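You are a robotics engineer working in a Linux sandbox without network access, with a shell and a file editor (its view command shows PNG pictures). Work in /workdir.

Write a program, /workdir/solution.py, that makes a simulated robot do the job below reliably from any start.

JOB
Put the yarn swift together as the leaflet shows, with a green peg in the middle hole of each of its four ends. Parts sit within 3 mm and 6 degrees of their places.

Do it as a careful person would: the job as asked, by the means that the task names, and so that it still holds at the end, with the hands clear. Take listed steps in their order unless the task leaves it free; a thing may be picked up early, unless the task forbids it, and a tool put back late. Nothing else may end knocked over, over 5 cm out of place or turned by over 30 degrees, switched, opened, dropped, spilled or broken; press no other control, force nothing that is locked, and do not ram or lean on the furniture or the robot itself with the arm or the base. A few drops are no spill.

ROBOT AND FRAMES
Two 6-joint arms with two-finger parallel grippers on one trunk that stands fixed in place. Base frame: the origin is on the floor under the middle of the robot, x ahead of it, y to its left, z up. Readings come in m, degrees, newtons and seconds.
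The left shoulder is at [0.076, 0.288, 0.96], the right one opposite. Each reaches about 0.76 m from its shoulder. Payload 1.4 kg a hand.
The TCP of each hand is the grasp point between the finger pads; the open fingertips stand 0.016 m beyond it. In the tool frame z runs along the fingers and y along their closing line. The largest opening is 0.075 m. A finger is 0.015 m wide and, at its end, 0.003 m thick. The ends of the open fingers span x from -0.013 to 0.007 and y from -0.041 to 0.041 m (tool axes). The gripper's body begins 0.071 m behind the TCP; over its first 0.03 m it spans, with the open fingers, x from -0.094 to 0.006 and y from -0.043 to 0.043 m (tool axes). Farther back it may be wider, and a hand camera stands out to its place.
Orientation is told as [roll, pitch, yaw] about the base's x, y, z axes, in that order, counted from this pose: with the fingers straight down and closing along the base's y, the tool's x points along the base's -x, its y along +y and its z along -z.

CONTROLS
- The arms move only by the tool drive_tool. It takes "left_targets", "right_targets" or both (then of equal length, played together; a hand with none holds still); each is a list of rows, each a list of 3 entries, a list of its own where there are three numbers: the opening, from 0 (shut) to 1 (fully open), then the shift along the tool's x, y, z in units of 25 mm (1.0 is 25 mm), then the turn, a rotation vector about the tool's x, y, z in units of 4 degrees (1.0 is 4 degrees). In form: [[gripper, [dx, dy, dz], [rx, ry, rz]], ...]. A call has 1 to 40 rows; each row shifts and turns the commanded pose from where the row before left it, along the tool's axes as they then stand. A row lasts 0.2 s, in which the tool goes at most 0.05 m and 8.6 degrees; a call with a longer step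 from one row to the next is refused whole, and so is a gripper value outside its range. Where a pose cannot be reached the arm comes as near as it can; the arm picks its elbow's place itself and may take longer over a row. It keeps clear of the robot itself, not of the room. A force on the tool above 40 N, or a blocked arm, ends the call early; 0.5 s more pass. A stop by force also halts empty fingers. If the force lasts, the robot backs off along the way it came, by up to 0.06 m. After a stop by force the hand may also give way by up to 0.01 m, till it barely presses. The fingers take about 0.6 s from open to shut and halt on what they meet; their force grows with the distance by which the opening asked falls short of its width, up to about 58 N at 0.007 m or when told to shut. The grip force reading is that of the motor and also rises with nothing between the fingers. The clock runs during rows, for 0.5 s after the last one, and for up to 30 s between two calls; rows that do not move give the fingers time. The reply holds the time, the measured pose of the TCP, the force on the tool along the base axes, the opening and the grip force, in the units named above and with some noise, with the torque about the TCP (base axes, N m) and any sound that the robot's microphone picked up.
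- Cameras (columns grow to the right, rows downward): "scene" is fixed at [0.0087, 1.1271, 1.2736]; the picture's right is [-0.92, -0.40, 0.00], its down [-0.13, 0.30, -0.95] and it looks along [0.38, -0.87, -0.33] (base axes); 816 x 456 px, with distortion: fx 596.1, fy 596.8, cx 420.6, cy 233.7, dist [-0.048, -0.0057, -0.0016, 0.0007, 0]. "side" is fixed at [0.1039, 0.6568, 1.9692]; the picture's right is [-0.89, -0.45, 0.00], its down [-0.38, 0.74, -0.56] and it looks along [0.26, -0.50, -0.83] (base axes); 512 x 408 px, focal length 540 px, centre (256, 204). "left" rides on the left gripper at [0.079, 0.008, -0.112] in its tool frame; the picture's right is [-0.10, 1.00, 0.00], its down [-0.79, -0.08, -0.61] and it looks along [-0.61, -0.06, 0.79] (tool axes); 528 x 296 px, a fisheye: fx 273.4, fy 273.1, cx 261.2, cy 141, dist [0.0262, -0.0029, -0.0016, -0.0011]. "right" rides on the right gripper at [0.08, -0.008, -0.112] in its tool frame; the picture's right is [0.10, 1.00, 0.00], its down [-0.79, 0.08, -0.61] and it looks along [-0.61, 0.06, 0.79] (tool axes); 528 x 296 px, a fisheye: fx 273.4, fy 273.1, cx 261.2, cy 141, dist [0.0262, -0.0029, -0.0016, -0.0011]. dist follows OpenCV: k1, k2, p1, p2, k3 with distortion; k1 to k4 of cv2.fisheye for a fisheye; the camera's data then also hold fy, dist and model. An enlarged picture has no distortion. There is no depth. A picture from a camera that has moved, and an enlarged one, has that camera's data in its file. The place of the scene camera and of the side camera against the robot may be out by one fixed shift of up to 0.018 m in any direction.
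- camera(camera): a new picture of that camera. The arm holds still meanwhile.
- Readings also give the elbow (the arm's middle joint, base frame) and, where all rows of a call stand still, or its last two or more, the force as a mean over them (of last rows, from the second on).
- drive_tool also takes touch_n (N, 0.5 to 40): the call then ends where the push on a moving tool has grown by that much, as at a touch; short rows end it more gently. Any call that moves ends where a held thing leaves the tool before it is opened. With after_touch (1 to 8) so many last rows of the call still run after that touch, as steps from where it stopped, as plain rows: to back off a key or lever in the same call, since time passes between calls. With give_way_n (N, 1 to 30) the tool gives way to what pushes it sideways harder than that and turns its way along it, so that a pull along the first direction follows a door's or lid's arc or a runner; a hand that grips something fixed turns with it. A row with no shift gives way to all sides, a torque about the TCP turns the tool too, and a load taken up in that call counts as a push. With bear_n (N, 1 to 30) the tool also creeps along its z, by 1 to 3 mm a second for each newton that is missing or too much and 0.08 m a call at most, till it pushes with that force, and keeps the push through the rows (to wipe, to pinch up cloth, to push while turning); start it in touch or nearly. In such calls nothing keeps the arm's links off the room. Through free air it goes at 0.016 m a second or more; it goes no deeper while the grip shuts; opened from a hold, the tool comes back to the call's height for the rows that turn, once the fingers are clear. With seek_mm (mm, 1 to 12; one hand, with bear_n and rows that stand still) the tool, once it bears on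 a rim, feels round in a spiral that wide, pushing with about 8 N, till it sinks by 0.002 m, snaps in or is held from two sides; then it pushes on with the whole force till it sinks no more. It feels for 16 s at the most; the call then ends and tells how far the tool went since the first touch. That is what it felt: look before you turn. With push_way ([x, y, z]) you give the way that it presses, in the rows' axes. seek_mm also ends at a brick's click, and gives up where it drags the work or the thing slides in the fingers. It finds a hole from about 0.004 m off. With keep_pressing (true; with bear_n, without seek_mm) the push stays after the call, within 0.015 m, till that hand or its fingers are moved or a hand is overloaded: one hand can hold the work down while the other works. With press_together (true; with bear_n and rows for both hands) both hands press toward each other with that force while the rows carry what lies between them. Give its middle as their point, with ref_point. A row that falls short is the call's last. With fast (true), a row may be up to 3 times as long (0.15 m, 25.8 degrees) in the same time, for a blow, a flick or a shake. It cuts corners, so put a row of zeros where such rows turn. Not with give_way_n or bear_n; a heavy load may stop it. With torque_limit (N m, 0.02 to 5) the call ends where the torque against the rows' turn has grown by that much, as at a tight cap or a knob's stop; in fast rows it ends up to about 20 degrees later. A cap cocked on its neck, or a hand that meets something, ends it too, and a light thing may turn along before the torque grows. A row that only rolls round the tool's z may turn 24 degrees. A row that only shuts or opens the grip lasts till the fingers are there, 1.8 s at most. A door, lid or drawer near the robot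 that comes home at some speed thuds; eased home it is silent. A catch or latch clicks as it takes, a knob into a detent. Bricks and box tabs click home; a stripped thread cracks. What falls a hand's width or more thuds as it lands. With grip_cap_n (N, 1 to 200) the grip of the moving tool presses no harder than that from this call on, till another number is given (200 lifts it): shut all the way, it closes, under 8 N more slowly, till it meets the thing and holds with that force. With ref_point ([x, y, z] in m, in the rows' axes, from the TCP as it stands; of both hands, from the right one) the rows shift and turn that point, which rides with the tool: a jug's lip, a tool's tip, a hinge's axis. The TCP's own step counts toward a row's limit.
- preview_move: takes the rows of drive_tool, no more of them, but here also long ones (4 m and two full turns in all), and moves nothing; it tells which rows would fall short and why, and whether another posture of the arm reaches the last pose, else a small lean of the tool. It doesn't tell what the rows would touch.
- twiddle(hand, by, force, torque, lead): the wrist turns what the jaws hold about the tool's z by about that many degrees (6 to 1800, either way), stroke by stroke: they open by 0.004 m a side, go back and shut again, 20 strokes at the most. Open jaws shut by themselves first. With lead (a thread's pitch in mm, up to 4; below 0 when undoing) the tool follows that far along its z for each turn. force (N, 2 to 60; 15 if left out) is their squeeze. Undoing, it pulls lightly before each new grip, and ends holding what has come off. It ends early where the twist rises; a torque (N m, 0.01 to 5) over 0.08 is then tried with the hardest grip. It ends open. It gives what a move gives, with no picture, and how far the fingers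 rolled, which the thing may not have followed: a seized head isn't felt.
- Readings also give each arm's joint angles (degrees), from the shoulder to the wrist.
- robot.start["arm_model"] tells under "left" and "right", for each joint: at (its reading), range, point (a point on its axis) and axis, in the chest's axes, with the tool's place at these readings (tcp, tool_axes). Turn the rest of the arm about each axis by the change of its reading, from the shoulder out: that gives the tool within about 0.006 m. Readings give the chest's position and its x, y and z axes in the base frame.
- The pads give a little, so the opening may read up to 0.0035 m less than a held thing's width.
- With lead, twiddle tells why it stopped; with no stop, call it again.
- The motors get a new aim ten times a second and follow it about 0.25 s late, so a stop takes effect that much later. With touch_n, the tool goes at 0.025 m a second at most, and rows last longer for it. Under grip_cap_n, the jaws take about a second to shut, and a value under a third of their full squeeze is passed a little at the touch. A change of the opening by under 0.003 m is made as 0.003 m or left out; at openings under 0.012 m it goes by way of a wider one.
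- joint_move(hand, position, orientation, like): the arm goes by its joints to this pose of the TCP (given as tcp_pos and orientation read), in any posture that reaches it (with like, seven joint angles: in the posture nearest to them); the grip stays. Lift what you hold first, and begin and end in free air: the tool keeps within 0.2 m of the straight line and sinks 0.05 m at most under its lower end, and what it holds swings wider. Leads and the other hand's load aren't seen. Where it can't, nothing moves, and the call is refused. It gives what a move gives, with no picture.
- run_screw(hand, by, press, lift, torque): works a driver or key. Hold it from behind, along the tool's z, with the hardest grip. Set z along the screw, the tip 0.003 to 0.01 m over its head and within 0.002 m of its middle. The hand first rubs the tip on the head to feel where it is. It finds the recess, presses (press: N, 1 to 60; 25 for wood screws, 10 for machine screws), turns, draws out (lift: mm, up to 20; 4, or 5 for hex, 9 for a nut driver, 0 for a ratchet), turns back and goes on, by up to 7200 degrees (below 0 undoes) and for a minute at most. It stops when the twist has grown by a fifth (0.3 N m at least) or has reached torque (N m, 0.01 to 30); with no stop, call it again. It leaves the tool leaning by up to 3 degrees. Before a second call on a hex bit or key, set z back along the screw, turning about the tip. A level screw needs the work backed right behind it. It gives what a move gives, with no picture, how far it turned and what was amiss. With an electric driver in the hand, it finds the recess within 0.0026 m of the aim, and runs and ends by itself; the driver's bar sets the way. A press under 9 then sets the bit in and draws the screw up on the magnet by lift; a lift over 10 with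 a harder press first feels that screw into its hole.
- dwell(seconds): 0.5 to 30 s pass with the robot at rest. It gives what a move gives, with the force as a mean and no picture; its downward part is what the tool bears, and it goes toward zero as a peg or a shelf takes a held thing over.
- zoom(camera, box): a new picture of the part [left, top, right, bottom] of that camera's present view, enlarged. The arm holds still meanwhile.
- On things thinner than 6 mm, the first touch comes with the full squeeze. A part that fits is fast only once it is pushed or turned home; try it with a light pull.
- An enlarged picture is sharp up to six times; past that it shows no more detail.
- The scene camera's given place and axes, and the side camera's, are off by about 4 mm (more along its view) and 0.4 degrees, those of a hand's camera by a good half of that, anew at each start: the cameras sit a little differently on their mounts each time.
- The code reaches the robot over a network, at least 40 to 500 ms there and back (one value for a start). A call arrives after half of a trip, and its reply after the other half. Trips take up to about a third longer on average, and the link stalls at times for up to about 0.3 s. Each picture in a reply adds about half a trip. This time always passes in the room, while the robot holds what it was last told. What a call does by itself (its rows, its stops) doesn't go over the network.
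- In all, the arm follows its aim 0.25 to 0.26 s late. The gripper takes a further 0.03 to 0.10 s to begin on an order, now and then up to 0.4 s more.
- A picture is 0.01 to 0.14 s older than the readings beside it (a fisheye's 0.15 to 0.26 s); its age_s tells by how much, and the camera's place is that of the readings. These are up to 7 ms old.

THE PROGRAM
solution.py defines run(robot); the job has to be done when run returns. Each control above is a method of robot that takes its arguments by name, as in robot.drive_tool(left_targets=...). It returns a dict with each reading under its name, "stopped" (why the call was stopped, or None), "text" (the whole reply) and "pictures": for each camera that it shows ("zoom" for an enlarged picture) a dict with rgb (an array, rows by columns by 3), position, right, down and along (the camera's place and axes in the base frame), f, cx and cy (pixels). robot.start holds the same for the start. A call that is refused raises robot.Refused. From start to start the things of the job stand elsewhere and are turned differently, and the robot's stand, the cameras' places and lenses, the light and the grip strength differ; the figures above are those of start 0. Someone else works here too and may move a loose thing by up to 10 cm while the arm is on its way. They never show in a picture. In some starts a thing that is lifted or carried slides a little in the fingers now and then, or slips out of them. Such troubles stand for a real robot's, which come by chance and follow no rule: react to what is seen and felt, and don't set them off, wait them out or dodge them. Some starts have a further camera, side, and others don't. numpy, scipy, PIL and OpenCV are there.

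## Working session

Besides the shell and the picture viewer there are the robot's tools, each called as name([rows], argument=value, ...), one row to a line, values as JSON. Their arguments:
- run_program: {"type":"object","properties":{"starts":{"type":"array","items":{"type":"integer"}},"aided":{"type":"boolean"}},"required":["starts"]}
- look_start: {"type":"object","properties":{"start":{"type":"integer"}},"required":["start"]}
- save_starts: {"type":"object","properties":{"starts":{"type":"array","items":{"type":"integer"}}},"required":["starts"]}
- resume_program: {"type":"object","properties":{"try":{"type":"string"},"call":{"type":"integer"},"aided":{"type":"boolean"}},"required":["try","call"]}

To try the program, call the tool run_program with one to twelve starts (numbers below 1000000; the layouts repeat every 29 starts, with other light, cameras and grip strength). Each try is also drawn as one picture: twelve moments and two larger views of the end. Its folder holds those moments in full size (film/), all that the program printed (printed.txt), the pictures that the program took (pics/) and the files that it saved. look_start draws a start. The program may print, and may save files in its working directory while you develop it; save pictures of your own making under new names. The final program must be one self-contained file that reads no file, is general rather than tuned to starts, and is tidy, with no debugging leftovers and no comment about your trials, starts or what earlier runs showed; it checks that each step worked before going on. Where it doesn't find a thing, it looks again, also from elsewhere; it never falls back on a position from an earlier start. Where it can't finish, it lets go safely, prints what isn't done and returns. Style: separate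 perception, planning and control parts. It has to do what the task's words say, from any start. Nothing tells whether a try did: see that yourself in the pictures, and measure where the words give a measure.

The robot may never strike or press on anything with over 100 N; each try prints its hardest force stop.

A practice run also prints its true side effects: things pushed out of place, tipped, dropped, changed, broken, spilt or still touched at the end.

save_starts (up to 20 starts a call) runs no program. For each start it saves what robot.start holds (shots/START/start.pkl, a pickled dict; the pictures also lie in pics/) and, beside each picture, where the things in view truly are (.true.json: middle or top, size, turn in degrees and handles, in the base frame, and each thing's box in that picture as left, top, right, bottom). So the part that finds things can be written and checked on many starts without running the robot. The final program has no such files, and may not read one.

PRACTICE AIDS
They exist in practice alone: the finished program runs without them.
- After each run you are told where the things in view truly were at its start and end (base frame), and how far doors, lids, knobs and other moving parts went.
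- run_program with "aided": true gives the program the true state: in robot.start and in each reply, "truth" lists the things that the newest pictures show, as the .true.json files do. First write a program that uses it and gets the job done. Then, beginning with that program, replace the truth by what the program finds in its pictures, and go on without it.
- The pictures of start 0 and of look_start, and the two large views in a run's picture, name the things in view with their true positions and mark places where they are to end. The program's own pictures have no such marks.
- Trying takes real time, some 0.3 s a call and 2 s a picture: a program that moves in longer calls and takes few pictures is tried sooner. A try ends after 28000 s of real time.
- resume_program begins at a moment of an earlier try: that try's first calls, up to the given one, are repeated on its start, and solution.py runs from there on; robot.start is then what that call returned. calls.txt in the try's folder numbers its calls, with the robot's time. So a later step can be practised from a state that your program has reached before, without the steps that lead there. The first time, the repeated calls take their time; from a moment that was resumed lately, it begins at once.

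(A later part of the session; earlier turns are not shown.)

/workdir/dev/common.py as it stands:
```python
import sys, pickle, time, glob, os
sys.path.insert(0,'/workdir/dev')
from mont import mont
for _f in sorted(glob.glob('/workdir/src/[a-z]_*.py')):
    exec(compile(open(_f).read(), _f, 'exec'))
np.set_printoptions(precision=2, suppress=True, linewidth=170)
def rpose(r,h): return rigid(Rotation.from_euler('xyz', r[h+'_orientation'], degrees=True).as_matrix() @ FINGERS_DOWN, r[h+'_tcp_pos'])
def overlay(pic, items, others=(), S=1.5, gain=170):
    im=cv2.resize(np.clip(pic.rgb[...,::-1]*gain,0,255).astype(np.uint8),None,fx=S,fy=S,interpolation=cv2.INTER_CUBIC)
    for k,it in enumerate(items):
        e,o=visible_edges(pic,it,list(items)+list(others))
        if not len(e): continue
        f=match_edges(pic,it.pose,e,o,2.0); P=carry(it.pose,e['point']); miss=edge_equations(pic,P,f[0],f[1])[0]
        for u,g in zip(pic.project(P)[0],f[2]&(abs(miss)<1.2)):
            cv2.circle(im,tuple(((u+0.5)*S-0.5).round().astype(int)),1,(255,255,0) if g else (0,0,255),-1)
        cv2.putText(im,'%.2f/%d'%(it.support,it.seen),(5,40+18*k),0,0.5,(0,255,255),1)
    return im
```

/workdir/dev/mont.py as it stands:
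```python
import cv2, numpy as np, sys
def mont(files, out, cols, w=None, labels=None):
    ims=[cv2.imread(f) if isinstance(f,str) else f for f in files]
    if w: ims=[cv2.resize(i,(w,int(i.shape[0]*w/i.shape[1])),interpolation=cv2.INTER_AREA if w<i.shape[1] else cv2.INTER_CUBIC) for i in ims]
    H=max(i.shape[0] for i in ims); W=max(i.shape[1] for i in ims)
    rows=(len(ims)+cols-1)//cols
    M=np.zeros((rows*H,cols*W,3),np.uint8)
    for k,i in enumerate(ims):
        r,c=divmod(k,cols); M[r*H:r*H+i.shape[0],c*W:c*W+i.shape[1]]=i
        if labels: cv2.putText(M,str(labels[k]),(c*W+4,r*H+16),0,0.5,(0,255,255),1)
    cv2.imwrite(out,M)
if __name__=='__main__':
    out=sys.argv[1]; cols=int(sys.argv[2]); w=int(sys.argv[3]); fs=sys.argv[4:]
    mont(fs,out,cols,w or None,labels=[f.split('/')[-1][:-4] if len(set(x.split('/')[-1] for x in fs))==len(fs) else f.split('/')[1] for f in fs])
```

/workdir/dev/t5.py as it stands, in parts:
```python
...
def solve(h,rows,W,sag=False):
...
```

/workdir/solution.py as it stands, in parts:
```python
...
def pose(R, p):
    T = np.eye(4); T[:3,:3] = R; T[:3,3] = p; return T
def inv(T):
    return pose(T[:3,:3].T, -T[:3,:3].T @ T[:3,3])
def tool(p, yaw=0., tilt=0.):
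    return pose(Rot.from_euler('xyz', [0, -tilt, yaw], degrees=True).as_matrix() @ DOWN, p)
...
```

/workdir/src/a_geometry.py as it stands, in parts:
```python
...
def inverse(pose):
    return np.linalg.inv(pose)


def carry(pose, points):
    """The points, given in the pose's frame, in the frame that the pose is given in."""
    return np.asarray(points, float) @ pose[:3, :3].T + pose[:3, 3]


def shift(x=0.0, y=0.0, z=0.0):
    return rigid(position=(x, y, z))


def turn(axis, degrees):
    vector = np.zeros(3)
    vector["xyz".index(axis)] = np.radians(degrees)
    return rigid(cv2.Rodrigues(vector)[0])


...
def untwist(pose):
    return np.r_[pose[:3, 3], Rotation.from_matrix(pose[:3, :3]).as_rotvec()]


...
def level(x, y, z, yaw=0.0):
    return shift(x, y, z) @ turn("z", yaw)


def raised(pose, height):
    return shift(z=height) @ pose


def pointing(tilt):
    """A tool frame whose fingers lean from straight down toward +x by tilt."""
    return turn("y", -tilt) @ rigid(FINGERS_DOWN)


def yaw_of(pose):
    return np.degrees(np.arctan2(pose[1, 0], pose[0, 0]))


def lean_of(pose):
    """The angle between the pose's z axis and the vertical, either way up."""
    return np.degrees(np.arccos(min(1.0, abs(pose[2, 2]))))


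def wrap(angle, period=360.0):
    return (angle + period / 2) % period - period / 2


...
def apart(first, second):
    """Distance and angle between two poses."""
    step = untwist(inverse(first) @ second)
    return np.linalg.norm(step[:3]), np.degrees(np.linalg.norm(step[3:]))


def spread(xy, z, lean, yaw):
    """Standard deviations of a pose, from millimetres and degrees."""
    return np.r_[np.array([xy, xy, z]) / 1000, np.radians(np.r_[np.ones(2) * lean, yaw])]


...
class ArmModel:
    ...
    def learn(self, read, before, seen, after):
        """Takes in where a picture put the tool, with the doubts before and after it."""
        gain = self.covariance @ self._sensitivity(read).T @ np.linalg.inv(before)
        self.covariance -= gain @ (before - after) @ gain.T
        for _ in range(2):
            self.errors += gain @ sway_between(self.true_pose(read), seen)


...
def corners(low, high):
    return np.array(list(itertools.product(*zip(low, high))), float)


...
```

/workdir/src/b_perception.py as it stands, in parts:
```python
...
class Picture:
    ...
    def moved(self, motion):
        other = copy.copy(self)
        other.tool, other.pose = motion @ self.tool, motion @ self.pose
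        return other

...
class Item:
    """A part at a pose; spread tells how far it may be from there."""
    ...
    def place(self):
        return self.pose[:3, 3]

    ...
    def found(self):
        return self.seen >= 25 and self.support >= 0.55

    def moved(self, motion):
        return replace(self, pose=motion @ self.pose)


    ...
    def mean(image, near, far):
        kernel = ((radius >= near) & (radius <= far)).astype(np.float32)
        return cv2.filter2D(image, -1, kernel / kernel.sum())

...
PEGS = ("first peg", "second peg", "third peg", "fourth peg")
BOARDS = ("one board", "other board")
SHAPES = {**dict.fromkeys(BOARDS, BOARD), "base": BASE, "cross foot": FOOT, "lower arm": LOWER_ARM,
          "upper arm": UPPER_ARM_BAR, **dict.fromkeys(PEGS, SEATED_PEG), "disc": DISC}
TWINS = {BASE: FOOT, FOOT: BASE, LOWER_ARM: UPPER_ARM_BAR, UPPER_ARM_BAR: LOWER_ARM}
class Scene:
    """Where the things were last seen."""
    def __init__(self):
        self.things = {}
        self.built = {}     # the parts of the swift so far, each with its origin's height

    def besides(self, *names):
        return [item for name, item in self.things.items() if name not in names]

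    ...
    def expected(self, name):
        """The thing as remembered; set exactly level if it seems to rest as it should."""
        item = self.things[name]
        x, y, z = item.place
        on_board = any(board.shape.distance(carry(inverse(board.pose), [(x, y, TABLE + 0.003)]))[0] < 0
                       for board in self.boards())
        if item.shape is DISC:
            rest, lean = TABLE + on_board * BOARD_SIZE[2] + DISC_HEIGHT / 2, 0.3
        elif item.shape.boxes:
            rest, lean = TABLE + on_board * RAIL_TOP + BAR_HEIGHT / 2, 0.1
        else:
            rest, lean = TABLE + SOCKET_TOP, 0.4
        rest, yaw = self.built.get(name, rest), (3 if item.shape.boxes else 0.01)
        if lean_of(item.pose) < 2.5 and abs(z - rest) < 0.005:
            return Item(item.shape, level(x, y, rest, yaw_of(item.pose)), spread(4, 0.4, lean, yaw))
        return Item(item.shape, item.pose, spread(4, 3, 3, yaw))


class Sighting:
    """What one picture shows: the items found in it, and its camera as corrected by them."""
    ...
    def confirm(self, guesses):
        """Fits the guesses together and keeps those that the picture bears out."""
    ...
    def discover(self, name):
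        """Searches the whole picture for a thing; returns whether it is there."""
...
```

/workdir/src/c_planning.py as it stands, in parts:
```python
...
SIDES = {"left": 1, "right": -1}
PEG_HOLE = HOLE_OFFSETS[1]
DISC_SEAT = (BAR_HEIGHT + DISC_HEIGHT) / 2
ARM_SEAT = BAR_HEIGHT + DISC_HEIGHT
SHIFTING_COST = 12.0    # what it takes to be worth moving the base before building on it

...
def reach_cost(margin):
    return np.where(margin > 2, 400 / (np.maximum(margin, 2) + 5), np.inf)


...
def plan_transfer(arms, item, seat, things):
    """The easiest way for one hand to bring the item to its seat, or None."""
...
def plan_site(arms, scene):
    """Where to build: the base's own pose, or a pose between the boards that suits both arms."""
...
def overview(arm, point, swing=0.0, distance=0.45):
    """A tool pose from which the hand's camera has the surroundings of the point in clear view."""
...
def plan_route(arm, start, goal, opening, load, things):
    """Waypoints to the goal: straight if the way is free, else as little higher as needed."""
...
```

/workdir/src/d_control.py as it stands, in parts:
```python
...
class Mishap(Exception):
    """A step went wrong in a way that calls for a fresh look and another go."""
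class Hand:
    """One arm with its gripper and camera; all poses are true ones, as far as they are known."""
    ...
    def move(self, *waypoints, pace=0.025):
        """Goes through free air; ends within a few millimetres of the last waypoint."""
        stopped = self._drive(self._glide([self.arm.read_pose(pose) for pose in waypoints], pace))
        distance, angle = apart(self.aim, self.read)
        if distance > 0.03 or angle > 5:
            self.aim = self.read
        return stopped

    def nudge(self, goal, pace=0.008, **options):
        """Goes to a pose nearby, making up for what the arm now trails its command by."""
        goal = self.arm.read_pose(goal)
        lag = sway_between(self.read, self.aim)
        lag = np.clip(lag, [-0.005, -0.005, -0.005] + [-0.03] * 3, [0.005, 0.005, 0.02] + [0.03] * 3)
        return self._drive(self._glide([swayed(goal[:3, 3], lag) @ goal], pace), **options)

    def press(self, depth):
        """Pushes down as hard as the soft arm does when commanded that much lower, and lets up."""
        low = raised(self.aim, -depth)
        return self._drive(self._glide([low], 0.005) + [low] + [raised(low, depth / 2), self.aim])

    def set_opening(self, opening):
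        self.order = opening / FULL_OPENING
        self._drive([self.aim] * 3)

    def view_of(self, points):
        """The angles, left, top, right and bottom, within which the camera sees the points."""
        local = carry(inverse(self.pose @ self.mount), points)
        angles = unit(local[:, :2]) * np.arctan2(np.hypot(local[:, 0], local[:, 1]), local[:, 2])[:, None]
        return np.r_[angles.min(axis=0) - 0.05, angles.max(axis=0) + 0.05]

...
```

```bash
cd /workdir; python3 - <<'E'
s=open('src/c_planning.py').read()
s=s.replace("    return np.where(margin > 2, 400 / (np.maximum(margin, 2) + 5), np.inf)","    return np.where(margin > 2, np.maximum(38 - margin, 0)**2 / 30, np.inf)")
s=s.replace("SHIFTING_COST = 12.0 ","SHIFTING_COST = 15.0 ")
open('src/c_planning.py','w').write(s)
s=open('src/b_perception.py').read()
s=s.replace('''        self.built = {}     # the parts of the swift so far, each with its origin's height
''','''        self.built = {}     # the parts of the swift so far, each with its origin's height
        self.swift = None   # the base's pose, as all the parts on its pin tell it
''')
s=s.replace('''        item = self.things[name]
        x, y, z = item.place
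''','''        item = self.things[name]
        if item.held:
            return item
        x, y, z = item.place
''')
s=s.replace('''        return Item(item.shape, item.pose, spread(4, 3, 3, yaw))
''','''        return Item(item.shape, item.pose, spread(4, 3, (1, 2) if item.shape.boxes else 3, yaw))

    def update(self, items):
        """Remembers the items; hidden parts of the swift follow those that were seen."""
        self.things.update(items)
        on_pin = {name: items[name] for name in self.built if name in items and name not in PEGS}
        if not on_pin:
            return
        weights = [item.pose[:2, :2] @ np.linalg.inv(np.linalg.inv(item.information)[:2, :2]) @ item.pose[:2, :2].T
                   for item in on_pin.values()]
        centre = np.linalg.solve(sum(weights), sum(w @ item.place[:2] for w, item in zip(weights, on_pin.values())))
        yaw = yaw_of(self.swift)
        turns = [wrap(yaw_of(on_pin[name].pose) - yaw, 90) for name in ("base", "cross foot") if name in on_pin]
        swift = level(*centre, self.built["base"], yaw + (np.mean(turns) if turns else 0.0))
        for name in set(self.built) - set(items):
            self.things[name] = self.things[name].moved(swift @ inverse(self.swift))
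        self.swift = swift
''')
open('src/b_perception.py','w').write(s)
E
cat > src/e_job.py <<'E'


# ======================================================================================
# The job
# ======================================================================================

SURVEY_POINTS = [(0.47, 0.3), (0.48, 0.04), (0.64, 0.3), (0.36, 0.26), (0.62, 0.05), (0.7, 0.4), (0.36, 0.0)]


class Unfinished(Exception):
    """The job cannot be taken any further."""


@dataclass
class Step:
    """A part and where it belongs."""
    name: str
    seat: object        # gives the part's final pose from the present scene
    guides: tuple       # the parts of which one must be in the picture to tell that pose
    gates: tuple        # heights over the seat at which the part must be well aligned to pass


def misfit(pose, seat):
    """Height over the seat, distance from its axis, lean and turn."""
    local = inverse(seat) @ pose
    return local[2, 3], np.hypot(*local[:2, 3]), lean_of(local), abs(wrap(yaw_of(local), 180))


class Builder:
    def __init__(self, robot):
        self.hands = {side: Hand(robot, side) for side in SIDES}
        self.arms = [hand.arm for hand in self.hands.values()]
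        self.scene = Scene()
        self.hand = None        # the hand at work; the other one waits aside
        self.load = None        # the name of what it holds
        self.in_hand = None     # that part's pose in the tool frame

    # ---- moving about

    def travel(self, goal):
        hand, load = self.hand, np.zeros((0, 3))
        if self.load:
            load = carry(self.in_hand, self.scene.things[self.load].shape.edges["point"][::3])
        hand.move(*plan_route(hand.arm, hand.pose, goal, hand.opening, load, self.scene.besides(self.load)))

    def park(self):
        if self.hand:
            self.travel(level(0.24, 0.34 * SIDES[self.hand.side], TABLE + 0.28) @ pointing(10))
        self.hand = None

    def use(self, side):
        if self.hand is not self.hands[side]:
            self.park()
            self.hand = self.hands[side]
        return self.hand

    # ---- looking

    def look(self, view=WIDE_VIEW, unsure=(), missing=()):
        """Takes a picture, updates the scene and the arm's model; returns the names seen."""
        scene, picture = self.scene, self.hand.picture(view)
        if self.load:
            shape = scene.things[self.load].shape
            scene.things[self.load] = Item(shape, picture.tool @ self.in_hand,
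                                           spread(2, 2, 2, 1 if shape.boxes else 0.01), held=True)
        sighting = Sighting(picture, scene)
        for name in missing:
            sighting.discover(name)
        scene.things.update(sighting.items)
        guesses = {name: scene.expected(name) for name in scene.things if name not in BOARDS}
        for name in unsure:
            item = scene.things[name]
            guesses[name] = Item(item.shape, item.pose, spread(3, 3, 3, 3 if item.shape.boxes else 0.01))
        sighting.confirm(guesses)
        scene.update(sighting.items)
        self.hand.learn(picture, sighting.picture)
        if self.load in sighting.items:
            self.in_hand = inverse(sighting.picture.tool) @ sighting.items[self.load].pose
        return set(sighting.items)

    def survey(self):
        """Looks the table over with both hands until every thing is found."""
        for side in SIDES:
            self.use(side)
        for swing, (x, y), side in itertools.product((0, 35, -35), SURVEY_POINTS, ("right", "left")):
            missing = [name for name in SHAPES if name not in self.scene.things]
            if not missing:
                return
            hand = self.use(side)
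            self.travel(overview(hand.arm, (x, y * SIDES[side]), swing))
            self.look(missing=missing)
        raise Unfinished("could not find the " + ", ".join(missing))

    def search(self, name, around):
        """Looks for a thing that is no longer where it was: nearby first, then all over."""
        self.scene.things.pop(name, None)
        side = self.hand.side
        for swing in (0, 40, -40):
            hand = self.use(side)
            self.travel(overview(hand.arm, around, swing, distance=0.38))
            if name in self.look(missing=[name]):
                return
        self.survey()

    def check_on(self, name):
        if name not in self.look():
            self.search(name, self.scene.things[name].place)
            raise Mishap(f"the {name} was not where it had been")

    # ---- handling

    def take(self, name, plan):
        hand, grip, things = self.use(plan.side), plan.grip, self.scene.things
        things[name] = replace(things[name], pose=things[name].pose @ turn("z", plan.spin))

        def grasp(height=0.0):
            return raised(things[name].pose @ grip.tool, height)

        hand.set_opening(grip.opening)
        self.travel(grasp(grip.depth + 0.05))
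        for height in (grip.depth + 0.014, 0.002):
            self.check_on(name)
            hand.nudge(grasp(height))
        for _ in range(4):
            self.check_on(name)
            distance, angle = apart(hand.pose, grasp())
            if distance < 0.0022 and angle < 2:
                break
            hand.nudge(grasp())
        in_hand = inverse(hand.pose) @ things[name].pose
        hand.set_opening(0.0)
        if abs(hand.opening - grip.width) > 0.005:
            hand.set_opening(grip.opening)
            hand.move(raised(hand.pose, grip.depth + 0.04))
            raise Mishap(f"the fingers did not close on the {name}")
        self.load, self.in_hand = name, in_hand
        if things[name].shape is SEATED_PEG:
            things[name] = replace(things[name], shape=PEG)
        hand.move(raised(hand.pose, 0.04), pace=0.008)
        self.watch_load(grip)

    def watch_load(self, grip, view=WIDE_VIEW):
        """Looks at the held part and what is around it; returns the names seen."""
        name = self.load
        if self.hand.opening < grip.width - 0.008:
            self.load = None
            self.search(name, self.hand.pose[:3, 3])
            raise Mishap(f"the {name} slipped out of the fingers")
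        seen = self.look(view)
        if name not in seen:
            raise Unfinished(f"lost sight of the {name} in the hand")
        return seen

    def lower(self, step, plan):
        """Brings the held part to its seat, measuring both in one picture at every stage."""
        hand, things = self.hand, self.scene.things

        def seat():
            return step.seat() @ turn("z", plan.seat_spin)

        def tool_at(height):
            return seat() @ shift(z=height) @ inverse(self.in_hand)

        def view():
            if things[step.name].shape is not PEG:
                return WIDE_VIEW
            around = corners((-0.04, -0.04, 0), (0.04, 0.04, 0))
            return hand.view_of(np.r_[carry(seat(), around), carry(hand.pose @ self.in_hand, [(0, 0, 0.07)])])

        self.travel(tool_at(max(step.gates, default=0.0) + 0.03))
        for _ in range(30):
            seen = self.watch_load(plan.grip, view())
            if step.guides and not seen & set(step.guides):
                raise Unfinished(f"lost sight of the {step.guides[0]}")
            height, off, lean, twisted = misfit(things[step.name].pose, seat())
            gate = max((gate for gate in step.gates if gate < height + 0.003), default=None)
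            if gate is None and height < 0.002:
                hand.press(0.008)
                return
            if gate is None:
                hand.nudge(tool_at(max(height - 0.02, -0.001)))
            elif height > gate + 0.016:
                hand.nudge(tool_at(gate + 0.009))
            elif off > 0.001 or lean > 1.2 or twisted > 1.2:
                hand.nudge(tool_at(gate + 0.005))
            else:
                hand.nudge(tool_at(gate - 0.008), pace=0.004)
        raise Unfinished(f"the {step.name} would not go in")

    def let_go(self, grip):
        hand, name, things = self.hand, self.load, self.scene.things
        shape = things[name].shape
        things[name] = Item(SEATED_PEG if shape is PEG else shape, things[name].pose)
        self.load = None
        hand.set_opening(grip.opening)
        hand.move(raised(hand.pose, grip.depth + 0.04), pace=0.012)

    def sits(self, step):
        item = self.scene.things[step.name]
        height, off, lean, _ = misfit(item.pose, step.seat())
        return abs(height) < 0.0025 and lean < 3 and off < (0.0025 if step.guides else 0.01)

    def perform(self, step):
        name, scene = step.name, self.scene
        for _ in range(6):
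            plan = plan_transfer(self.arms, scene.things[name], step.seat(), scene.besides(name))
            if plan is None:
                raise Unfinished(f"the {name} is out of reach")
            try:
                self.take(name, plan)
                self.lower(step, plan)
                self.let_go(plan.grip)
                if name not in self.look(unsure=[name]):
                    self.search(name, step.seat()[:3, 3])
                if self.sits(step):
                    return
            except Mishap as mishap:
                print(f"Trying again: {mishap}.")
        raise Unfinished(f"the {name} does not sit in its place")

    def add(self, step):
        self.perform(step)
        self.scene.built[step.name] = step.seat()[2, 3]

    # ---- the leaflet's steps

    def build(self):
        scene, things = self.scene, self.scene.things
        self.survey()
        site = plan_site(self.arms, scene)
        if site is not None:
            self.perform(Step("base", lambda: site, (), ()))
        scene.built["base"] = TABLE + BAR_HEIGHT / 2
        scene.swift = level(*things["base"].place[:2], scene.built["base"], yaw_of(things["base"].pose))
        feet = ("base", "cross foot")
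        self.add(Step("cross foot", lambda: scene.swift @ turn("z", 90), feet[:1], (PIN_TOP, BAR_HEIGHT)))
        self.add(Step("disc", lambda: scene.swift @ shift(z=DISC_SEAT), feet, (PIN_TOP - BAR_HEIGHT / 2,)))
        self.add(Step("lower arm", lambda: scene.swift @ shift(z=ARM_SEAT), feet,
                      (PIN_TOP - ARM_SEAT + BAR_HEIGHT / 2,)))
        self.add(Step("upper arm", lambda: things["lower arm"].pose @ turn("z", 90), ("lower arm",),
                      (PIN_TOP - ARM_SEAT,)))
        rack = np.mean([things[name].place for name in PEGS], axis=0)
        holes = [(arm, shift(way * PEG_HOLE, 0, BAR_HEIGHT / 2))
                 for arm in ("lower arm", "upper arm") for way in (-1, 1)]
        holes.sort(key=lambda hole: -np.linalg.norm((things[hole[0]].pose @ hole[1])[:3, 3] - rack))
        pegs = sorted(PEGS, key=lambda name: np.linalg.norm(things[name].place - scene.swift[:3, 3]))
        for name, (arm, hole) in zip(pegs, holes):
            self.add(Step(name, lambda: things[arm].pose @ hole, (arm,), (TENON_LENGTH,)))


def run(robot):
    builder = Builder(robot)
    try:
        builder.build()
        print("The yarn swift is together.")
    except Unfinished as reason:
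        print(f"Not finished: {reason}.")
    builder.park()
E
cat > dev/z_debug.py <<'E'


# ---- development tracing (not part of the final program)
import pickle as _pickle, time as _time, traceback as _tb
_LOG = open("trace.txt", "w")
_REC = []
_STATE = dict(call=0, pic=0, t=0.0, truth=None)
def _p(*a): print(*a, file=_LOG, flush=True)
def _f(v, n=1): return "[" + " ".join(f"{x:.{n}f}" for x in np.ravel(v)) + "]"
def _d(a, b):
    e = untwist(inverse(a) @ b); return _f(e[:3] * 1000) + _f(np.degrees(e[3:]))
class _Robot:
    def __init__(self, robot): self._r, self.start, self.Refused = robot, robot.start, robot.Refused
    def __getattr__(self, name):
        def call(**kw):
            r = getattr(self._r, name)(**kw)
            _STATE["call"] += 1; _STATE["t"] = r.get("time_s", _STATE["t"]); _STATE["last"] = r
            keep = {k: v for k, v in r.items() if k not in ("pictures", "text", "arm_model")}
            keep["pictures"] = {c: {k: v for k, v in p.items() if k != "rgb"} for c, p in (r.get("pictures") or {}).items()}
            _REC.append((name, kw, keep))
            for line in r.get("text", "").splitlines():
                if "sound" in line or "heard" in line or "stopped" in line or "short" in line: _p("   !!", _STATE["call"], line[:200])
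            return r
        return call
def _wrap(cls, name, before=None, after=None):
    inner = getattr(cls, name)
    def outer(self, *a, **k):
        if before: before(self, *a, **k)
        out = inner(self, *a, **k)
        if after: after(self, out, *a, **k)
        return out
    setattr(cls, name, outer)
_SHORT = {"one board": "B1", "other board": "B2", "base": "ba", "cross foot": "ft", "lower arm": "lo", "upper arm": "up", "disc": "di",
          "first peg": "p1", "second peg": "p2", "third peg": "p3", "fourth peg": "p4"}
def _looked(self, seen, *a, **k):
    th = self.scene.things
    s = " ".join(f"{_SHORT.get(n, n)}{th[n].support:.2f}" for n in th if n in seen)
    extra = ""
    step = _STATE.get("step")
    if step and step.name in th and step.name in seen:
        if self.load:
            extra = " seat" + _d(step.seat() @ turn("z", _STATE["plan"].seat_spin), th[step.name].pose) + " hand" + _d(inverse(_STATE["plan"].grip.tool), self.in_hand)
        elif k.get("unsure"):
            extra = " sits" + _f(np.array(misfit(th[step.name].pose, step.seat())) * [1000, 1000, 1, 1])
        elif "plan" in _STATE:
            extra = " grasp" + _d(th[step.name].pose, self.hand.pose @ inverse(_STATE["plan"].grip.tool))
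    if k.get("missing"):
        extra += "\n      " + " ".join(f"{_SHORT[n]}{_f(th[n].place, 3)}y{yaw_of(th[n].pose):.0f}l{lean_of(th[n].pose):.1f}" for n in th if n in seen) + "\n      errors" + _f(self.hand.arm.errors)
    _p(f"  #{_STATE['call']} {self.hand.side[0]} {s}{extra}")
_wrap(Builder, "look", after=_looked)
def _taking(self, name, plan):
    _STATE["plan"] = plan
    _p(f"TAKE {name} #{_STATE['call']} t={_STATE['t']} {plan.side} tilt {lean_of(plan.grip.tool):.0f} x{plan.grip.tool[0,3]*1000:.0f} spins {plan.spin} {plan.seat_spin} cost {plan.cost:.0f} at {_f(self.scene.things[name].place, 3)}")
_wrap(Builder, "take", before=_taking)
_wrap(Builder, "perform", before=lambda self, step: (_STATE.update(step=step), _STATE.pop("plan", None), _p(f"STEP {step.name} seat {_f(step.seat()[:3,3],3)} yaw {yaw_of(step.seat()):.0f}")))
_wrap(Builder, "search", before=lambda self, name, *a, **k: _p("SEARCH", name))
_wrap(Hand, "nudge", after=lambda self, out, goal, *a, **k: _p(f"     nudge err{_f((self.pose - goal)[:3, 3] * 1000)} F{_f(_STATE['last'][self.side + '_force'], 0)} w{self.opening*1000:.1f}"))
_wrap(Hand, "set_opening", after=lambda self, out, o: _p(f"     jaw {o*1000:.0f} -> {self.opening*1000:.1f}"))
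_run = run
def run(robot):
    t0 = _time.time()
    try: _run(_Robot(robot))
    except Exception:
        _p(_tb.format_exc()); raise
    finally:
        _p(f"END real {_time.time() - t0:.0f}s cpu {_time.process_time():.0f}s calls {_STATE['call']}")
        _pickle.dump(dict(start=robot.start, calls=_REC), open("rec.pkl", "wb"))
E
cat > build.sh <<'E'
#!/bin/sh
# build.sh [final]
cd /workdir; cat src/[a-z]_*.py > solution.py
[ "$1" = final ] || cat dev/z_debug.py >> solution.py
python3 -c "import ast;ast.parse(open('/workdir/solution.py').read())"
E
chmod +x build.sh; ./build.sh; python3 dev/t10.py | cut -c1-230
```

```text
 0 0.9s base 0.49 -0.01  -12 -> 0.45 -0.03    0 | ba l15 m48/48 c1 | cr l15 m63/46 c5 | di r35 m48/66 c24 | lo l15 m63/43 c2 | up l15 m61/41 c7 | fi r35 m39/53 c2 | se r28 m54/49 c1 | th r20 m54/56 c0 | fo r20 m51/53 c0
 1 0.7s base 0.44 -0.06  149 -> 0.39 -0.01  105 | ba l15 m52/60 c1 | cr l15 m55/51 c6 | di r15 m49/58 c20 | lo l15 m59/55 c1 | up l15 m54/46 c6 | fi r28 m35/58 c1 | se r20 m39/57 c0 | th r20 m60/55 c0 | fo r28 m54/51 c1
 2 0.6s base 0.54 0.05   13 -> 0.45 0.08    0 | ba l15 m41/62 c2 | cr l15 m62/51 c5 | di r25 m40/54 c33 | lo l15 m63/56 c1 | up l15 m60/47 c6 | fi l35 m61/61 c2 | se r42 m37/33 c17 | th r20 m51/46 c0 | fo r20 m55/46 c0
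 3 0.6s base 0.55 0.17    5 -> 0.47 0.03    0 | ba l15 m55/55 c1 | cr l15 m63/47 c5 | di r42 m47/71 c27 | lo l15 m61/50 c1 | up l15 m62/43 c6 | fi l42 m49/60 c5 | se r42 m36/52 c5 | th r20 m53/50 c0 | fo r20 m52/48 c0
 4 0.6s base 0.54 0.04   62 -> 0.51 -0.04    0 | ba r25 m43/66 c3 | cr l25 m72/36 c9 | di r42 m37/71 c46 | lo l25 m71/46 c2 | up l35 m61/48 c10 | fi r42 m41/41 c9 | se r35 m50/45 c5 | th r20 m48/52 c0 | fo r20 m47/46 c0
 5 0.6s base 0.48 -0.22 -175 -> 0.44 -0.06   15 | ba r15 m66/65 c1 | cr l15 m65/52 c5 | disc NONE | lo l25 m57/41 c4 | up l15 m64/47 c5 | fi r35 m36/60 c3 | se r28 m48/59 c1 | th r20 m56/57 c0 | fo r20 m54/53 c0
 6 0.6s base 0.49 0.05  -37 -> 0.41 0.06  120 | ba l15 m58/65 c1 | cr l15 m50/45 c6 | di r25 m40/62 c23 | lo l15 m64/61 c1 | up l15 m59/45 c6 | fi l28 m52/44 c1 | se r20 m41/55 c0 | th r20 m59/45 c1 | fo r42 m40/50 c5
 7 0.9s base 0.49 0.07   46 -> 0.36 0.02   30 | ba r25 m57/57 c2 | cr l15 m38/57 c5 | di r15 m51/57 c20 | lo l15 m42/39 c2 | up l15 m42/58 c5 | fi r28 m37/50 c2 | se r20 m34/46 c1 | th r20 m60/55 c0 | fo r20 m58/53 c0
 8 0.5s base 0.38 0.01  123 -> stay | cr l15 m39/34 c6 | di r15 m52/54 c20 | lo l15 m51/62 c1 | up l15 m58/34 c7 | fi r20 m37/46 c0 | se r10 m40/46 c1 | th r20 m59/51 c0 | fo r35 m37/60 c2
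 9 0.6s base 0.41 -0.04  162 -> 0.42 0.02  105 | ba l15 m56/58 c1 | cr l15 m51/53 c5 | di r35 m57/69 c24 | lo l15 m58/53 c1 | up l15 m60/48 c6 | fi r28 m42/51 c1 | se r20 m48/56 c0 | th r20 m57/51 c0 | fo r35 m56/47 c4
10 0.4s base 0.35 -0.06  -98 -> stay | cr l15 m45/57 c6 | di r15 m51/62 c19 | lo l15 m41/49 c1 | up l15 m34/52 c6 | fi r20 m35/48 c0 | se r20 m45/49 c0 | th r20 m59/48 c0 | fo r20 m61/49 c0
11 0.6s base 0.57 -0.04 -118 -> 0.51 -0.04    0 | ba r25 m43/66 c3 | cr l25 m72/36 c9 | disc NONE | lo l25 m73/46 c2 | up l35 m57/48 c10 | fi r42 m39/41 c9 | se r35 m50/45 c5 | th r20 m49/52 c0 | fo r20 m47/46 c0
12 0.6s base 0.44 0.04   10 -> stay | cr l15 m48/57 c5 | di r25 m46/65 c21 | lo l15 m51/50 c1 | up l15 m50/52 c5 | fi r42 m36/50 c6 | se r35 m38/50 c3 | th r20 m60/53 c0 | fo r20 m59/48 c0
13 0.6s base 0.45 0.01    0 -> stay | cr l15 m62/50 c5 | di r25 m39/67 c22 | lo l15 m61/50 c1 | up l15 m63/45 c6 | fi r42 m37/58 c5 | se r35 m40/51 c2 | th r20 m53/53 c0 | fo r20 m53/51 c0
14 0.6s base 0.50 0.04  -12 -> 0.45 0.08    0 | ba l15 m54/62 c1 | cr l15 m63/51 c5 | di r42 m50/72 c27 | lo l15 m62/56 c1 | up l15 m59/47 c6 | fi l35 m56/61 c2 | se r42 m39/33 c17 | th r20 m50/46 c0 | fo r20 m54/46 c0
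15 1.5s base 0.46 0.05   34 -> 0.42 -0.03    0 | ba r15 m52/60 c1 | cr l15 m51/51 c5 | di r35 m43/59 c24 | lo l15 m47/47 c1 | up l15 m50/46 c5 | fi r28 m35/50 c1 | se r28 m35/54 c1 | th r20 m60/58 c0 | fo r20 m60/55 c0
16 0.9s base 0.47 0.01 -158 -> 0.36 0.02   30 | ba r15 m54/67 c1 | cr l15 m38/57 c5 | di r25 m62/69 c21 | lo l15 m63/39 c2 | up l15 m44/58 c5 | fi r28 m39/50 c2 | se r20 m36/46 c2 | th r20 m58/55 c0 | fo r20 m54/53 c0
17 0.7s base 0.60 0.08  -75 -> 0.44 0.08    0 | ba l35 m33/52 c11 | cr l15 m63/52 c5 | di r35 m36/71 c27 | lo l15 m61/58 c1 | up l15 m61/49 c6 | fi l35 m58/65 c2 | se r42 m36/42 c9 | th r20 m53/48 c0 | fo r20 m56/48 c0
18 0.8s base 0.51 0.09  123 -> 0.41 0.06  120 | ba l15 m53/65 c1 | cr l15 m54/45 c5 | di r15 m46/45 c20 | lo l15 m63/61 c1 | up l15 m65/45 c6 | fi r28 m45/50 c1 | se r20 m45/55 c0 | th r20 m56/45 c0 | fo r42 m44/50 c5
```

run_program(starts=[0], aided=true)

```text
start 0: the program ran to its end; ended at 84 s after 49 calls; force stops 0; side effects: swift foot is still touched; picture: runs/010_start0/film.png
truly, at the start (base frame, m): swift base middle [0.494, -0.008, 0.77], turned -12.0 degrees; dark cross foot middle [0.486, 0.196, 0.763], turned -14.0 degrees; bearing disc middle [0.653, -0.287, 0.752], turned -36.0 degrees; swift arm middle [0.505, 0.273, 0.763], turned -14.0 degrees; swift arm middle [0.524, 0.351, 0.763], turned -14.0 degrees; green yarn peg middle [0.411, -0.324, 0.798], turned -84.0 degrees; green yarn peg middle [0.421, -0.423, 0.798], turned -84.0 degrees; green yarn peg middle [0.51, -0.313, 0.798], turned -84.0 degrees; green yarn peg middle [0.521, -0.412, 0.798], turned -84.0 degrees; closet door middle [0.377, -0.766, 1.056], slid to 0.88 (shut 0.0, open 0.88); swift bar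 board middle [0.505, 0.273, 0.747], turned -104.0 degrees; swift peg board middle [0.516, -0.373, 0.752], turned -84.0 degrees
truly, at the end (base frame, m): swift base middle [0.459, -0.035, 0.77], turned -76.0 degrees; dark cross foot middle [0.298, 0.337, 1.0], turned -1.0 degrees; bearing disc middle [0.653, -0.287, 0.752], turned -36.0 degrees; swift arm middle [0.505, 0.273, 0.763], turned -14.0 degrees; swift arm middle [0.524, 0.351, 0.763], turned -14.0 degrees; green yarn peg middle [0.411, -0.324, 0.798], turned -84.0 degrees; green yarn peg middle [0.421, -0.423, 0.798], turned -84.0 degrees; green yarn peg middle [0.51, -0.313, 0.798], turned -84.0 degrees; green yarn peg middle [0.521, -0.412, 0.798], turned -84.0 degrees; swift peg board middle [0.516, -0.373, 0.752], turned -84.0 degrees; swift bar board middle [0.505, 0.273, 0.747], turned -104.0 degrees; closet door middle [0.377, -0.766, 1.056], slid to 0.88 (shut 0.0, open 0.88)
truly, parts that move: closet door slides from 0 (shut) to 880 (open) mm: 880 at the start, 880 to 880 on the way, 880 at the end
Not finished: lost sight of the base.
```

```bash
cd /workdir; cat $(ls -d runs/*_start0 | tail -1)/trace.txt | cut -c1-220 | head -150
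```

```text
  #3 r B10.91 ba0.91 p10.91 p20.97 p30.89 di0.90
      B1[0.504 -0.383 0.748]y4l0.2 ba[0.501 -0.016 0.749]y-14l0.0 p1[0.409 -0.431 0.764]y0l0.1 p2[0.504 -0.324 0.764]y0l0.1 p3[0.403 -0.330 0.764]y-0l0.2 di[0.655 -0.304 0.746]y0l0.1
      errors[-0.3 -2.7 0.3 0.4 -1.2 -0.4 4.1 -0.5 -0.3]
  #6 l B20.61 ft0.96 lo1.00 up0.87
      B2[0.503 0.280 0.746]y-12l0.7 ft[0.489 0.201 0.763]y-12l0.0 lo[0.505 0.280 0.763]y-12l0.0 up[0.522 0.358 0.762]y-12l0.5
      errors[0.2 1.5 -0.1 0.8 0.1 0.1 -2.3 0.5 -0.1]
  #9 r ba0.80
      ba[0.498 -0.020 0.749]y-14l0.0
      errors[-0.2 -1.7 -0.2 0.1 -1.1 -0.4 6.7 -0.8 -0.9]
  #12 l ba0.94 p40.98
      ba[0.498 -0.014 0.749]y-10l0.0 p4[0.425 -0.343 0.764]y-0l0.4
      errors[-0.4 1.5 -0.3 0.7 0.6 0.4 -2.4 -0.3 0.1]
STEP base seat [0.450 -0.045 0.749] yaw 105
TAKE base #12 t=26.2 left tilt 15 x-45 spins 0 180 cost 1 at [0.498 -0.014 0.749]
     jaw 52 -> 52.0
  #15 l ba0.96 di0.78 grasp[7.9 0.3 70.4][0.3 0.0 0.1]
     nudge err[1.9 -0.1 0.5] F[1 -0 1] w52.0
  #17 l ba0.83 grasp[2.7 0.2 28.3][0.3 0.0 0.0]
     nudge err[-0.4 0.8 0.1] F[-0 0 0] w52.0
  #19 l ba0.81 grasp[-0.9 0.0 2.1][0.1 0.3 -0.1]
     nudge err[0.3 -0.1 -1.2] F[2 -1 0] w52.0
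  #21 l ba0.78 grasp[-0.5 -0.2 -1.1][-0.0 0.0 -0.1]
     jaw 0 -> 33.3
  #24 l ba0.85 ft0.97 seat[-28.5 43.9 30.5][-0.1 1.4 63.8] hand[0.3 1.4 1.4][0.1 0.0 -0.3]
  #26 l ba0.93 seat[-3.8 -4.5 22.3][-0.5 1.4 0.2] hand[0.5 1.4 1.5][0.2 0.1 -0.3]
     nudge err[0.3 -0.5 4.8] F[-0 -0 -1] w33.3
  #28 l ba0.91 seat[0.1 -0.8 7.9][0.4 -0.3 -0.1] hand[0.5 1.4 1.5][0.1 0.2 -0.3]
     nudge err[0.4 0.0 1.6] F[-2 1 0] w33.3
  #30 l ba0.88 seat[-0.3 -0.5 0.6][-0.3 0.1 -0.0] hand[0.5 1.4 1.4][0.1 0.3 -0.3]
     jaw 52 -> 52.4
  #34 l ba0.86 sits[0.8 0.4 0.5 0.1]
STEP cross foot seat [0.450 -0.045 0.749] yaw 15
TAKE cross foot #34 t=56.7 left tilt 15 x-65 spins 0 0 cost 6 at [0.484 0.194 0.763]
     jaw 52 -> 52.4
  #37 l ft0.96 lo0.98 up0.98 grasp[-1.0 -4.4 63.6][-0.1 -0.1 -0.4]
     nudge err[0.7 0.1 3.0] F[1 -1 -0] w52.4
  #39 l di0.85 ft0.99 lo0.95 up0.95 grasp[0.4 0.8 32.0][-0.3 -0.6 0.4]
     nudge err[0.2 0.4 -0.2] F[-0 0 0] w52.4
  #41 l di0.89 ft1.00 lo0.63 up0.90 grasp[-0.2 2.0 1.5][-0.0 0.4 0.4]
     nudge err[1.3 0.1 -0.5] F[1 -1 0] w52.4
  #43 l di0.90 ft1.00 lo0.65 up0.90 grasp[0.9 1.4 -0.5][0.0 -0.3 0.1]
     jaw 0 -> 33.3
  #46 l di0.70 ft1.00 lo0.94 up0.97 seat[91.2 226.4 45.8][0.2 1.2 -28.8] hand[-0.5 0.4 0.6][-0.0 0.1 -1.0]
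  #48 l di0.65 ft1.00 lo1.00 up0.92 seat[-0.7 1.6 78.0][0.5 0.7 -0.7] hand[-0.6 0.5 0.6][-0.1 0.2 -1.0]
END real 98s cpu 9s calls 49
```

```bash
cd /workdir; cat > dev/replay.py <<'E'
"""replay.py RUN call [call...] : replays a recorded try through the present source; overlays the fits of these calls"""
from common import *
class Done(BaseException): pass
class Replay:
    class Refused(Exception): pass
    def __init__(s,folder,last):
        D=pickle.load(open(folder+'/rec.pkl','rb')); s.start,s.calls,s.n,s.folder,s.last=D['start'],D['calls'],0,folder,last
    def __getattr__(s,name):
        def call(**kw):
            if s.n>=min(s.last,len(s.calls)): raise Done()
            if s.calls[s.n][0]!=name:
                print('diverged at',s.n+1,name,s.calls[s.n][0]); raise Done()
            r=dict(s.calls[s.n][2]); s.n+=1
            r['pictures']={c:dict(p,rgb=cv2.imread(f'{s.folder}/pics/{s.n:03d}_{c}.png')[...,::-1]) for c,p in r['pictures'].items()}
            return r
        return call
def folder_of(a): return a if os.path.isdir(a) else sorted(glob.glob(f'/workdir/runs/*_start{a}'))[-1]
def fits_of(folder,calls):
    """{call: [(picture, items, others, result)]}"""
    R=Replay(folder,max(calls)); out={}; g=globals(); inner=g['fit'].__globals__['fit']
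    G=inner.__globals__
    def spy(picture,items,others=()):
        r=inner(picture,items,others)
        if R.n in calls: out.setdefault(R.n,[]).append((picture,items,others,r))
        return r
    G['fit']=spy
    try: run(R)
    except Done: pass
    G['fit']=inner
    return out
if __name__=='__main__':
    args=sys.argv[2:]; calls=[int(a.split(':')[0]) for a in args]
    F=fits_of(folder_of(sys.argv[1]),calls); ims=[]
    for a,c in zip(args,calls):
        print(c,[[('%.2f/%d/m%.0f'%(i.support,i.seen,i.merit)) for i in f[3][1]] for f in F.get(c,[])])
        if c in F:
            p,items,others,(q,res)=F[c][int(a.split(':')[1]) if ':' in a else 0]
            ims.append(overlay(q,res,others,S=1.5 if len(calls)<3 else 1))
    mont(ims,'/workdir/dev/m1.png',min(3,len(ims)))
E
python3 dev/replay.py 0 48 43
```

```text
[ WARN:0@0.275] global loadsave.cpp:275 findDecoder imread_('/workdir/runs/010_start0/pics/003_zoom.png'): can't open/read file: check file path/integrity
Traceback (most recent call last):
  File "/workdir/dev/replay.py", line 33, in <module>
    F=fits_of(folder_of(sys.argv[1]),calls); ims=[]
  File "/workdir/dev/replay.py", line 27, in fits_of
    try: run(R)
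         ~~~^^^
  File "/workdir/src/e_job.py", line 254, in run
    builder.build()
    ~~~~~~~~~~~~~^^
  File "/workdir/src/e_job.py", line 229, in build
    self.survey()
    ~~~~~~~~~~~^^
  File "/workdir/src/e_job.py", line 91, in survey
    self.look(missing=missing)
    ~~~~~~~~~^^^^^^^^^^^^^^^^^
  File "/workdir/src/e_job.py", line 61, in look
    scene, picture = self.scene, self.hand.picture(view)
                                 ~~~~~~~~~~~~~~~~~^^^^^^
  File "/workdir/src/d_control.py", line 96, in picture
    shot = self.robot.zoom(camera=self.side, box=[int(edge) for edge in box])["pictures"]["zoom"]
           ~~~~~~~~~~~~~~~^^^^^^^^^^^^^^^^^^^^^^^^^^^^^^^^^^^^^^^^^^^^^^^^^^^
  File "/workdir/dev/replay.py", line 14, in call
    r['pictures']={c:dict(p,rgb=cv2.imread(f'{s.folder}/pics/{s.n:03d}_{c}.png')[...,::-1]) for c,p in r['pictures'].items()}
                                ~~~~~~~~~~~~~~~~~~~~~~~~~~~~~~~~~~~~~~~~~~~~~~~~^^^^^^^^^^
TypeError: 'NoneType' object is not subscriptable
```

View /workdir/dev/m1.png

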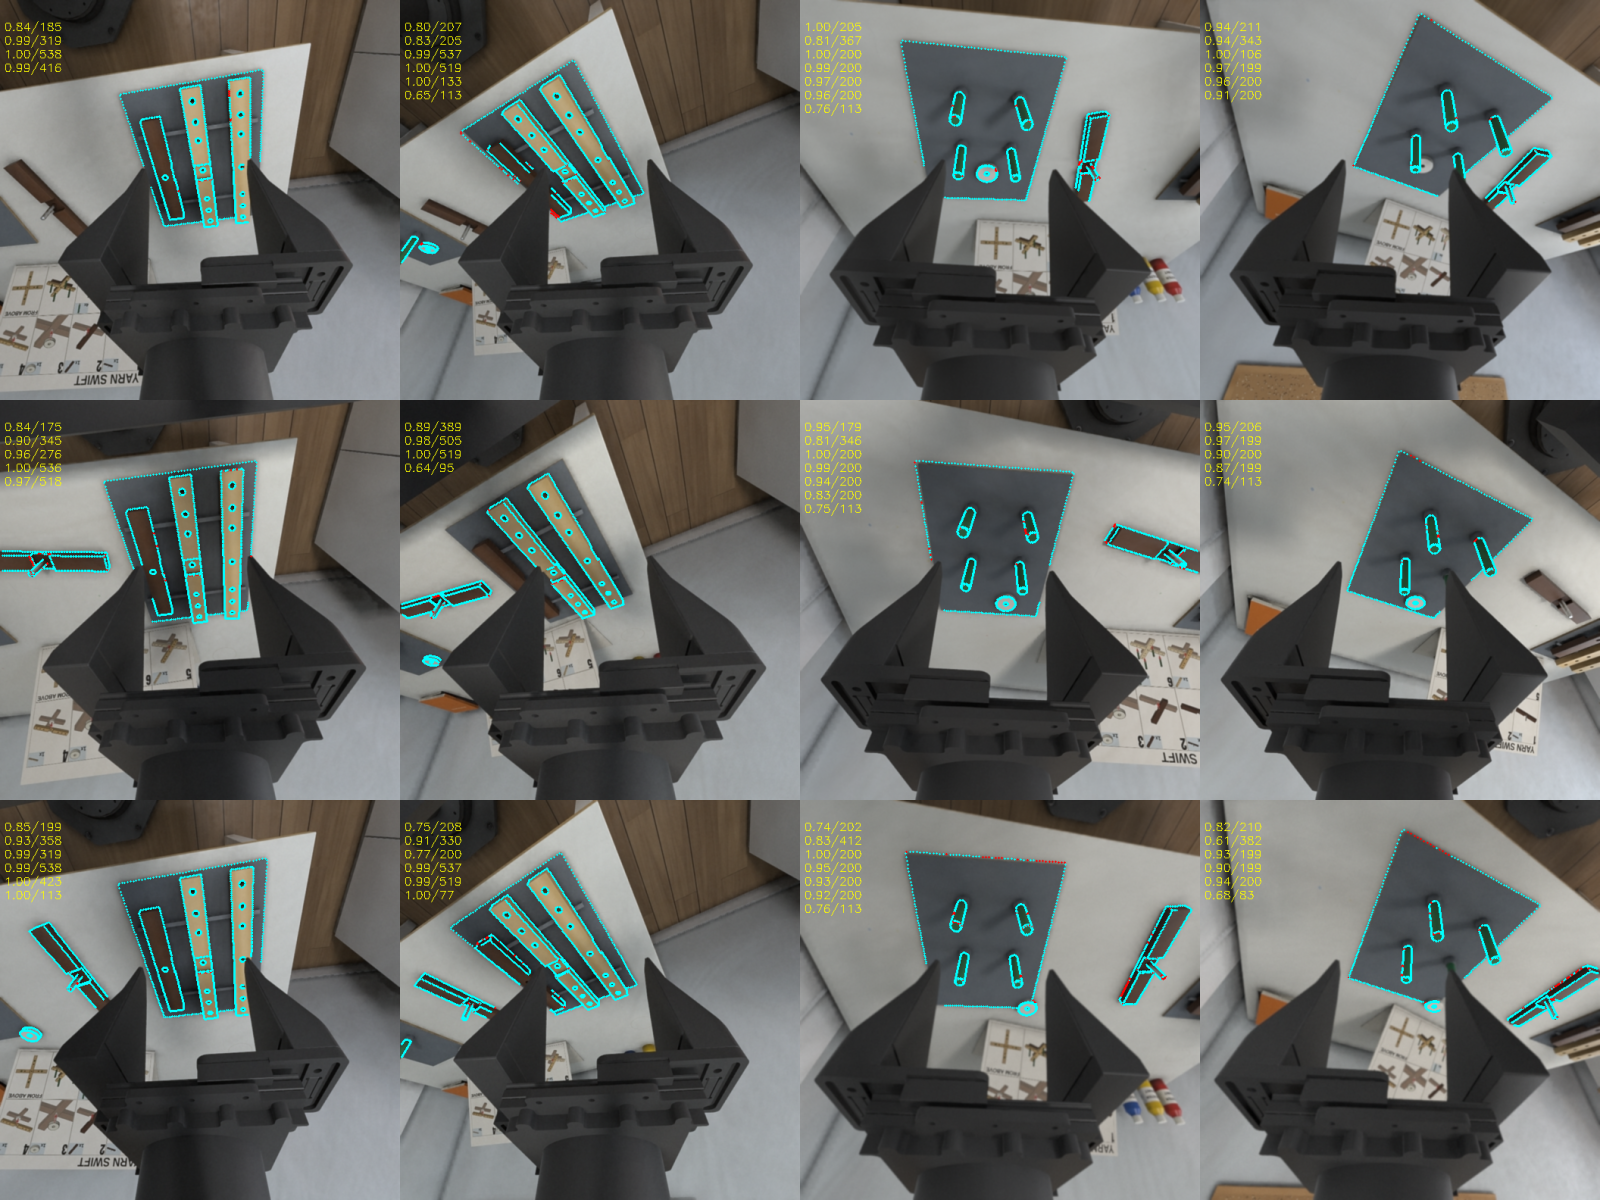

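```bash
cd /workdir; ls runs/010_start0/pics/*zoom.png | head -5; head -5 runs/010_start0/calls.txt | cut -c1-150; python3 - <<'E'
s=open('dev/replay.py').read()
s=s.replace("""cv2.imread(f'{s.folder}/pics/{s.n:03d}_{c}.png')""","""cv2.imread(s.files.pop(0))""").replace("""folder,last
""","""folder,last; s.files=sorted(glob.glob(folder+'/pics/*_zoom.png'),key=lambda f:int(os.path.basename(f).split('_')[0]))
""",1)
open('dev/replay.py','w').write(s)
E
python3 dev/replay.py 0 48 43
```

```text
runs/010_start0/pics/004_zoom.png
runs/010_start0/pics/008_zoom.png
runs/010_start0/pics/012_zoom.png
runs/010_start0/pics/016_zoom.png
runs/010_start0/pics/020_zoom.png
1 3.2 s drive_tool
2 6.3 s drive_tool
3 6.5 s zoom
4 10.3 s drive_tool
5 12.3 s drive_tool
Not finished: lost sight of the base.
48 [['0.00/209/m0', '0.60/113/m68', '1.00/215/m47', '1.00/248/m85', '0.92/141/m0'], ['0.65/113/m71', '1.00/215/m47', '1.00/248/m85', '0.92/141/m0']]
43 [['0.09/125/m-10', '0.90/93/m88', '1.00/286/m63', '0.65/175/m17', '0.90/166/m59'], ['0.90/93/m88', '1.00/286/m63', '0.65/175/m17', '0.90/166/m59']]
```

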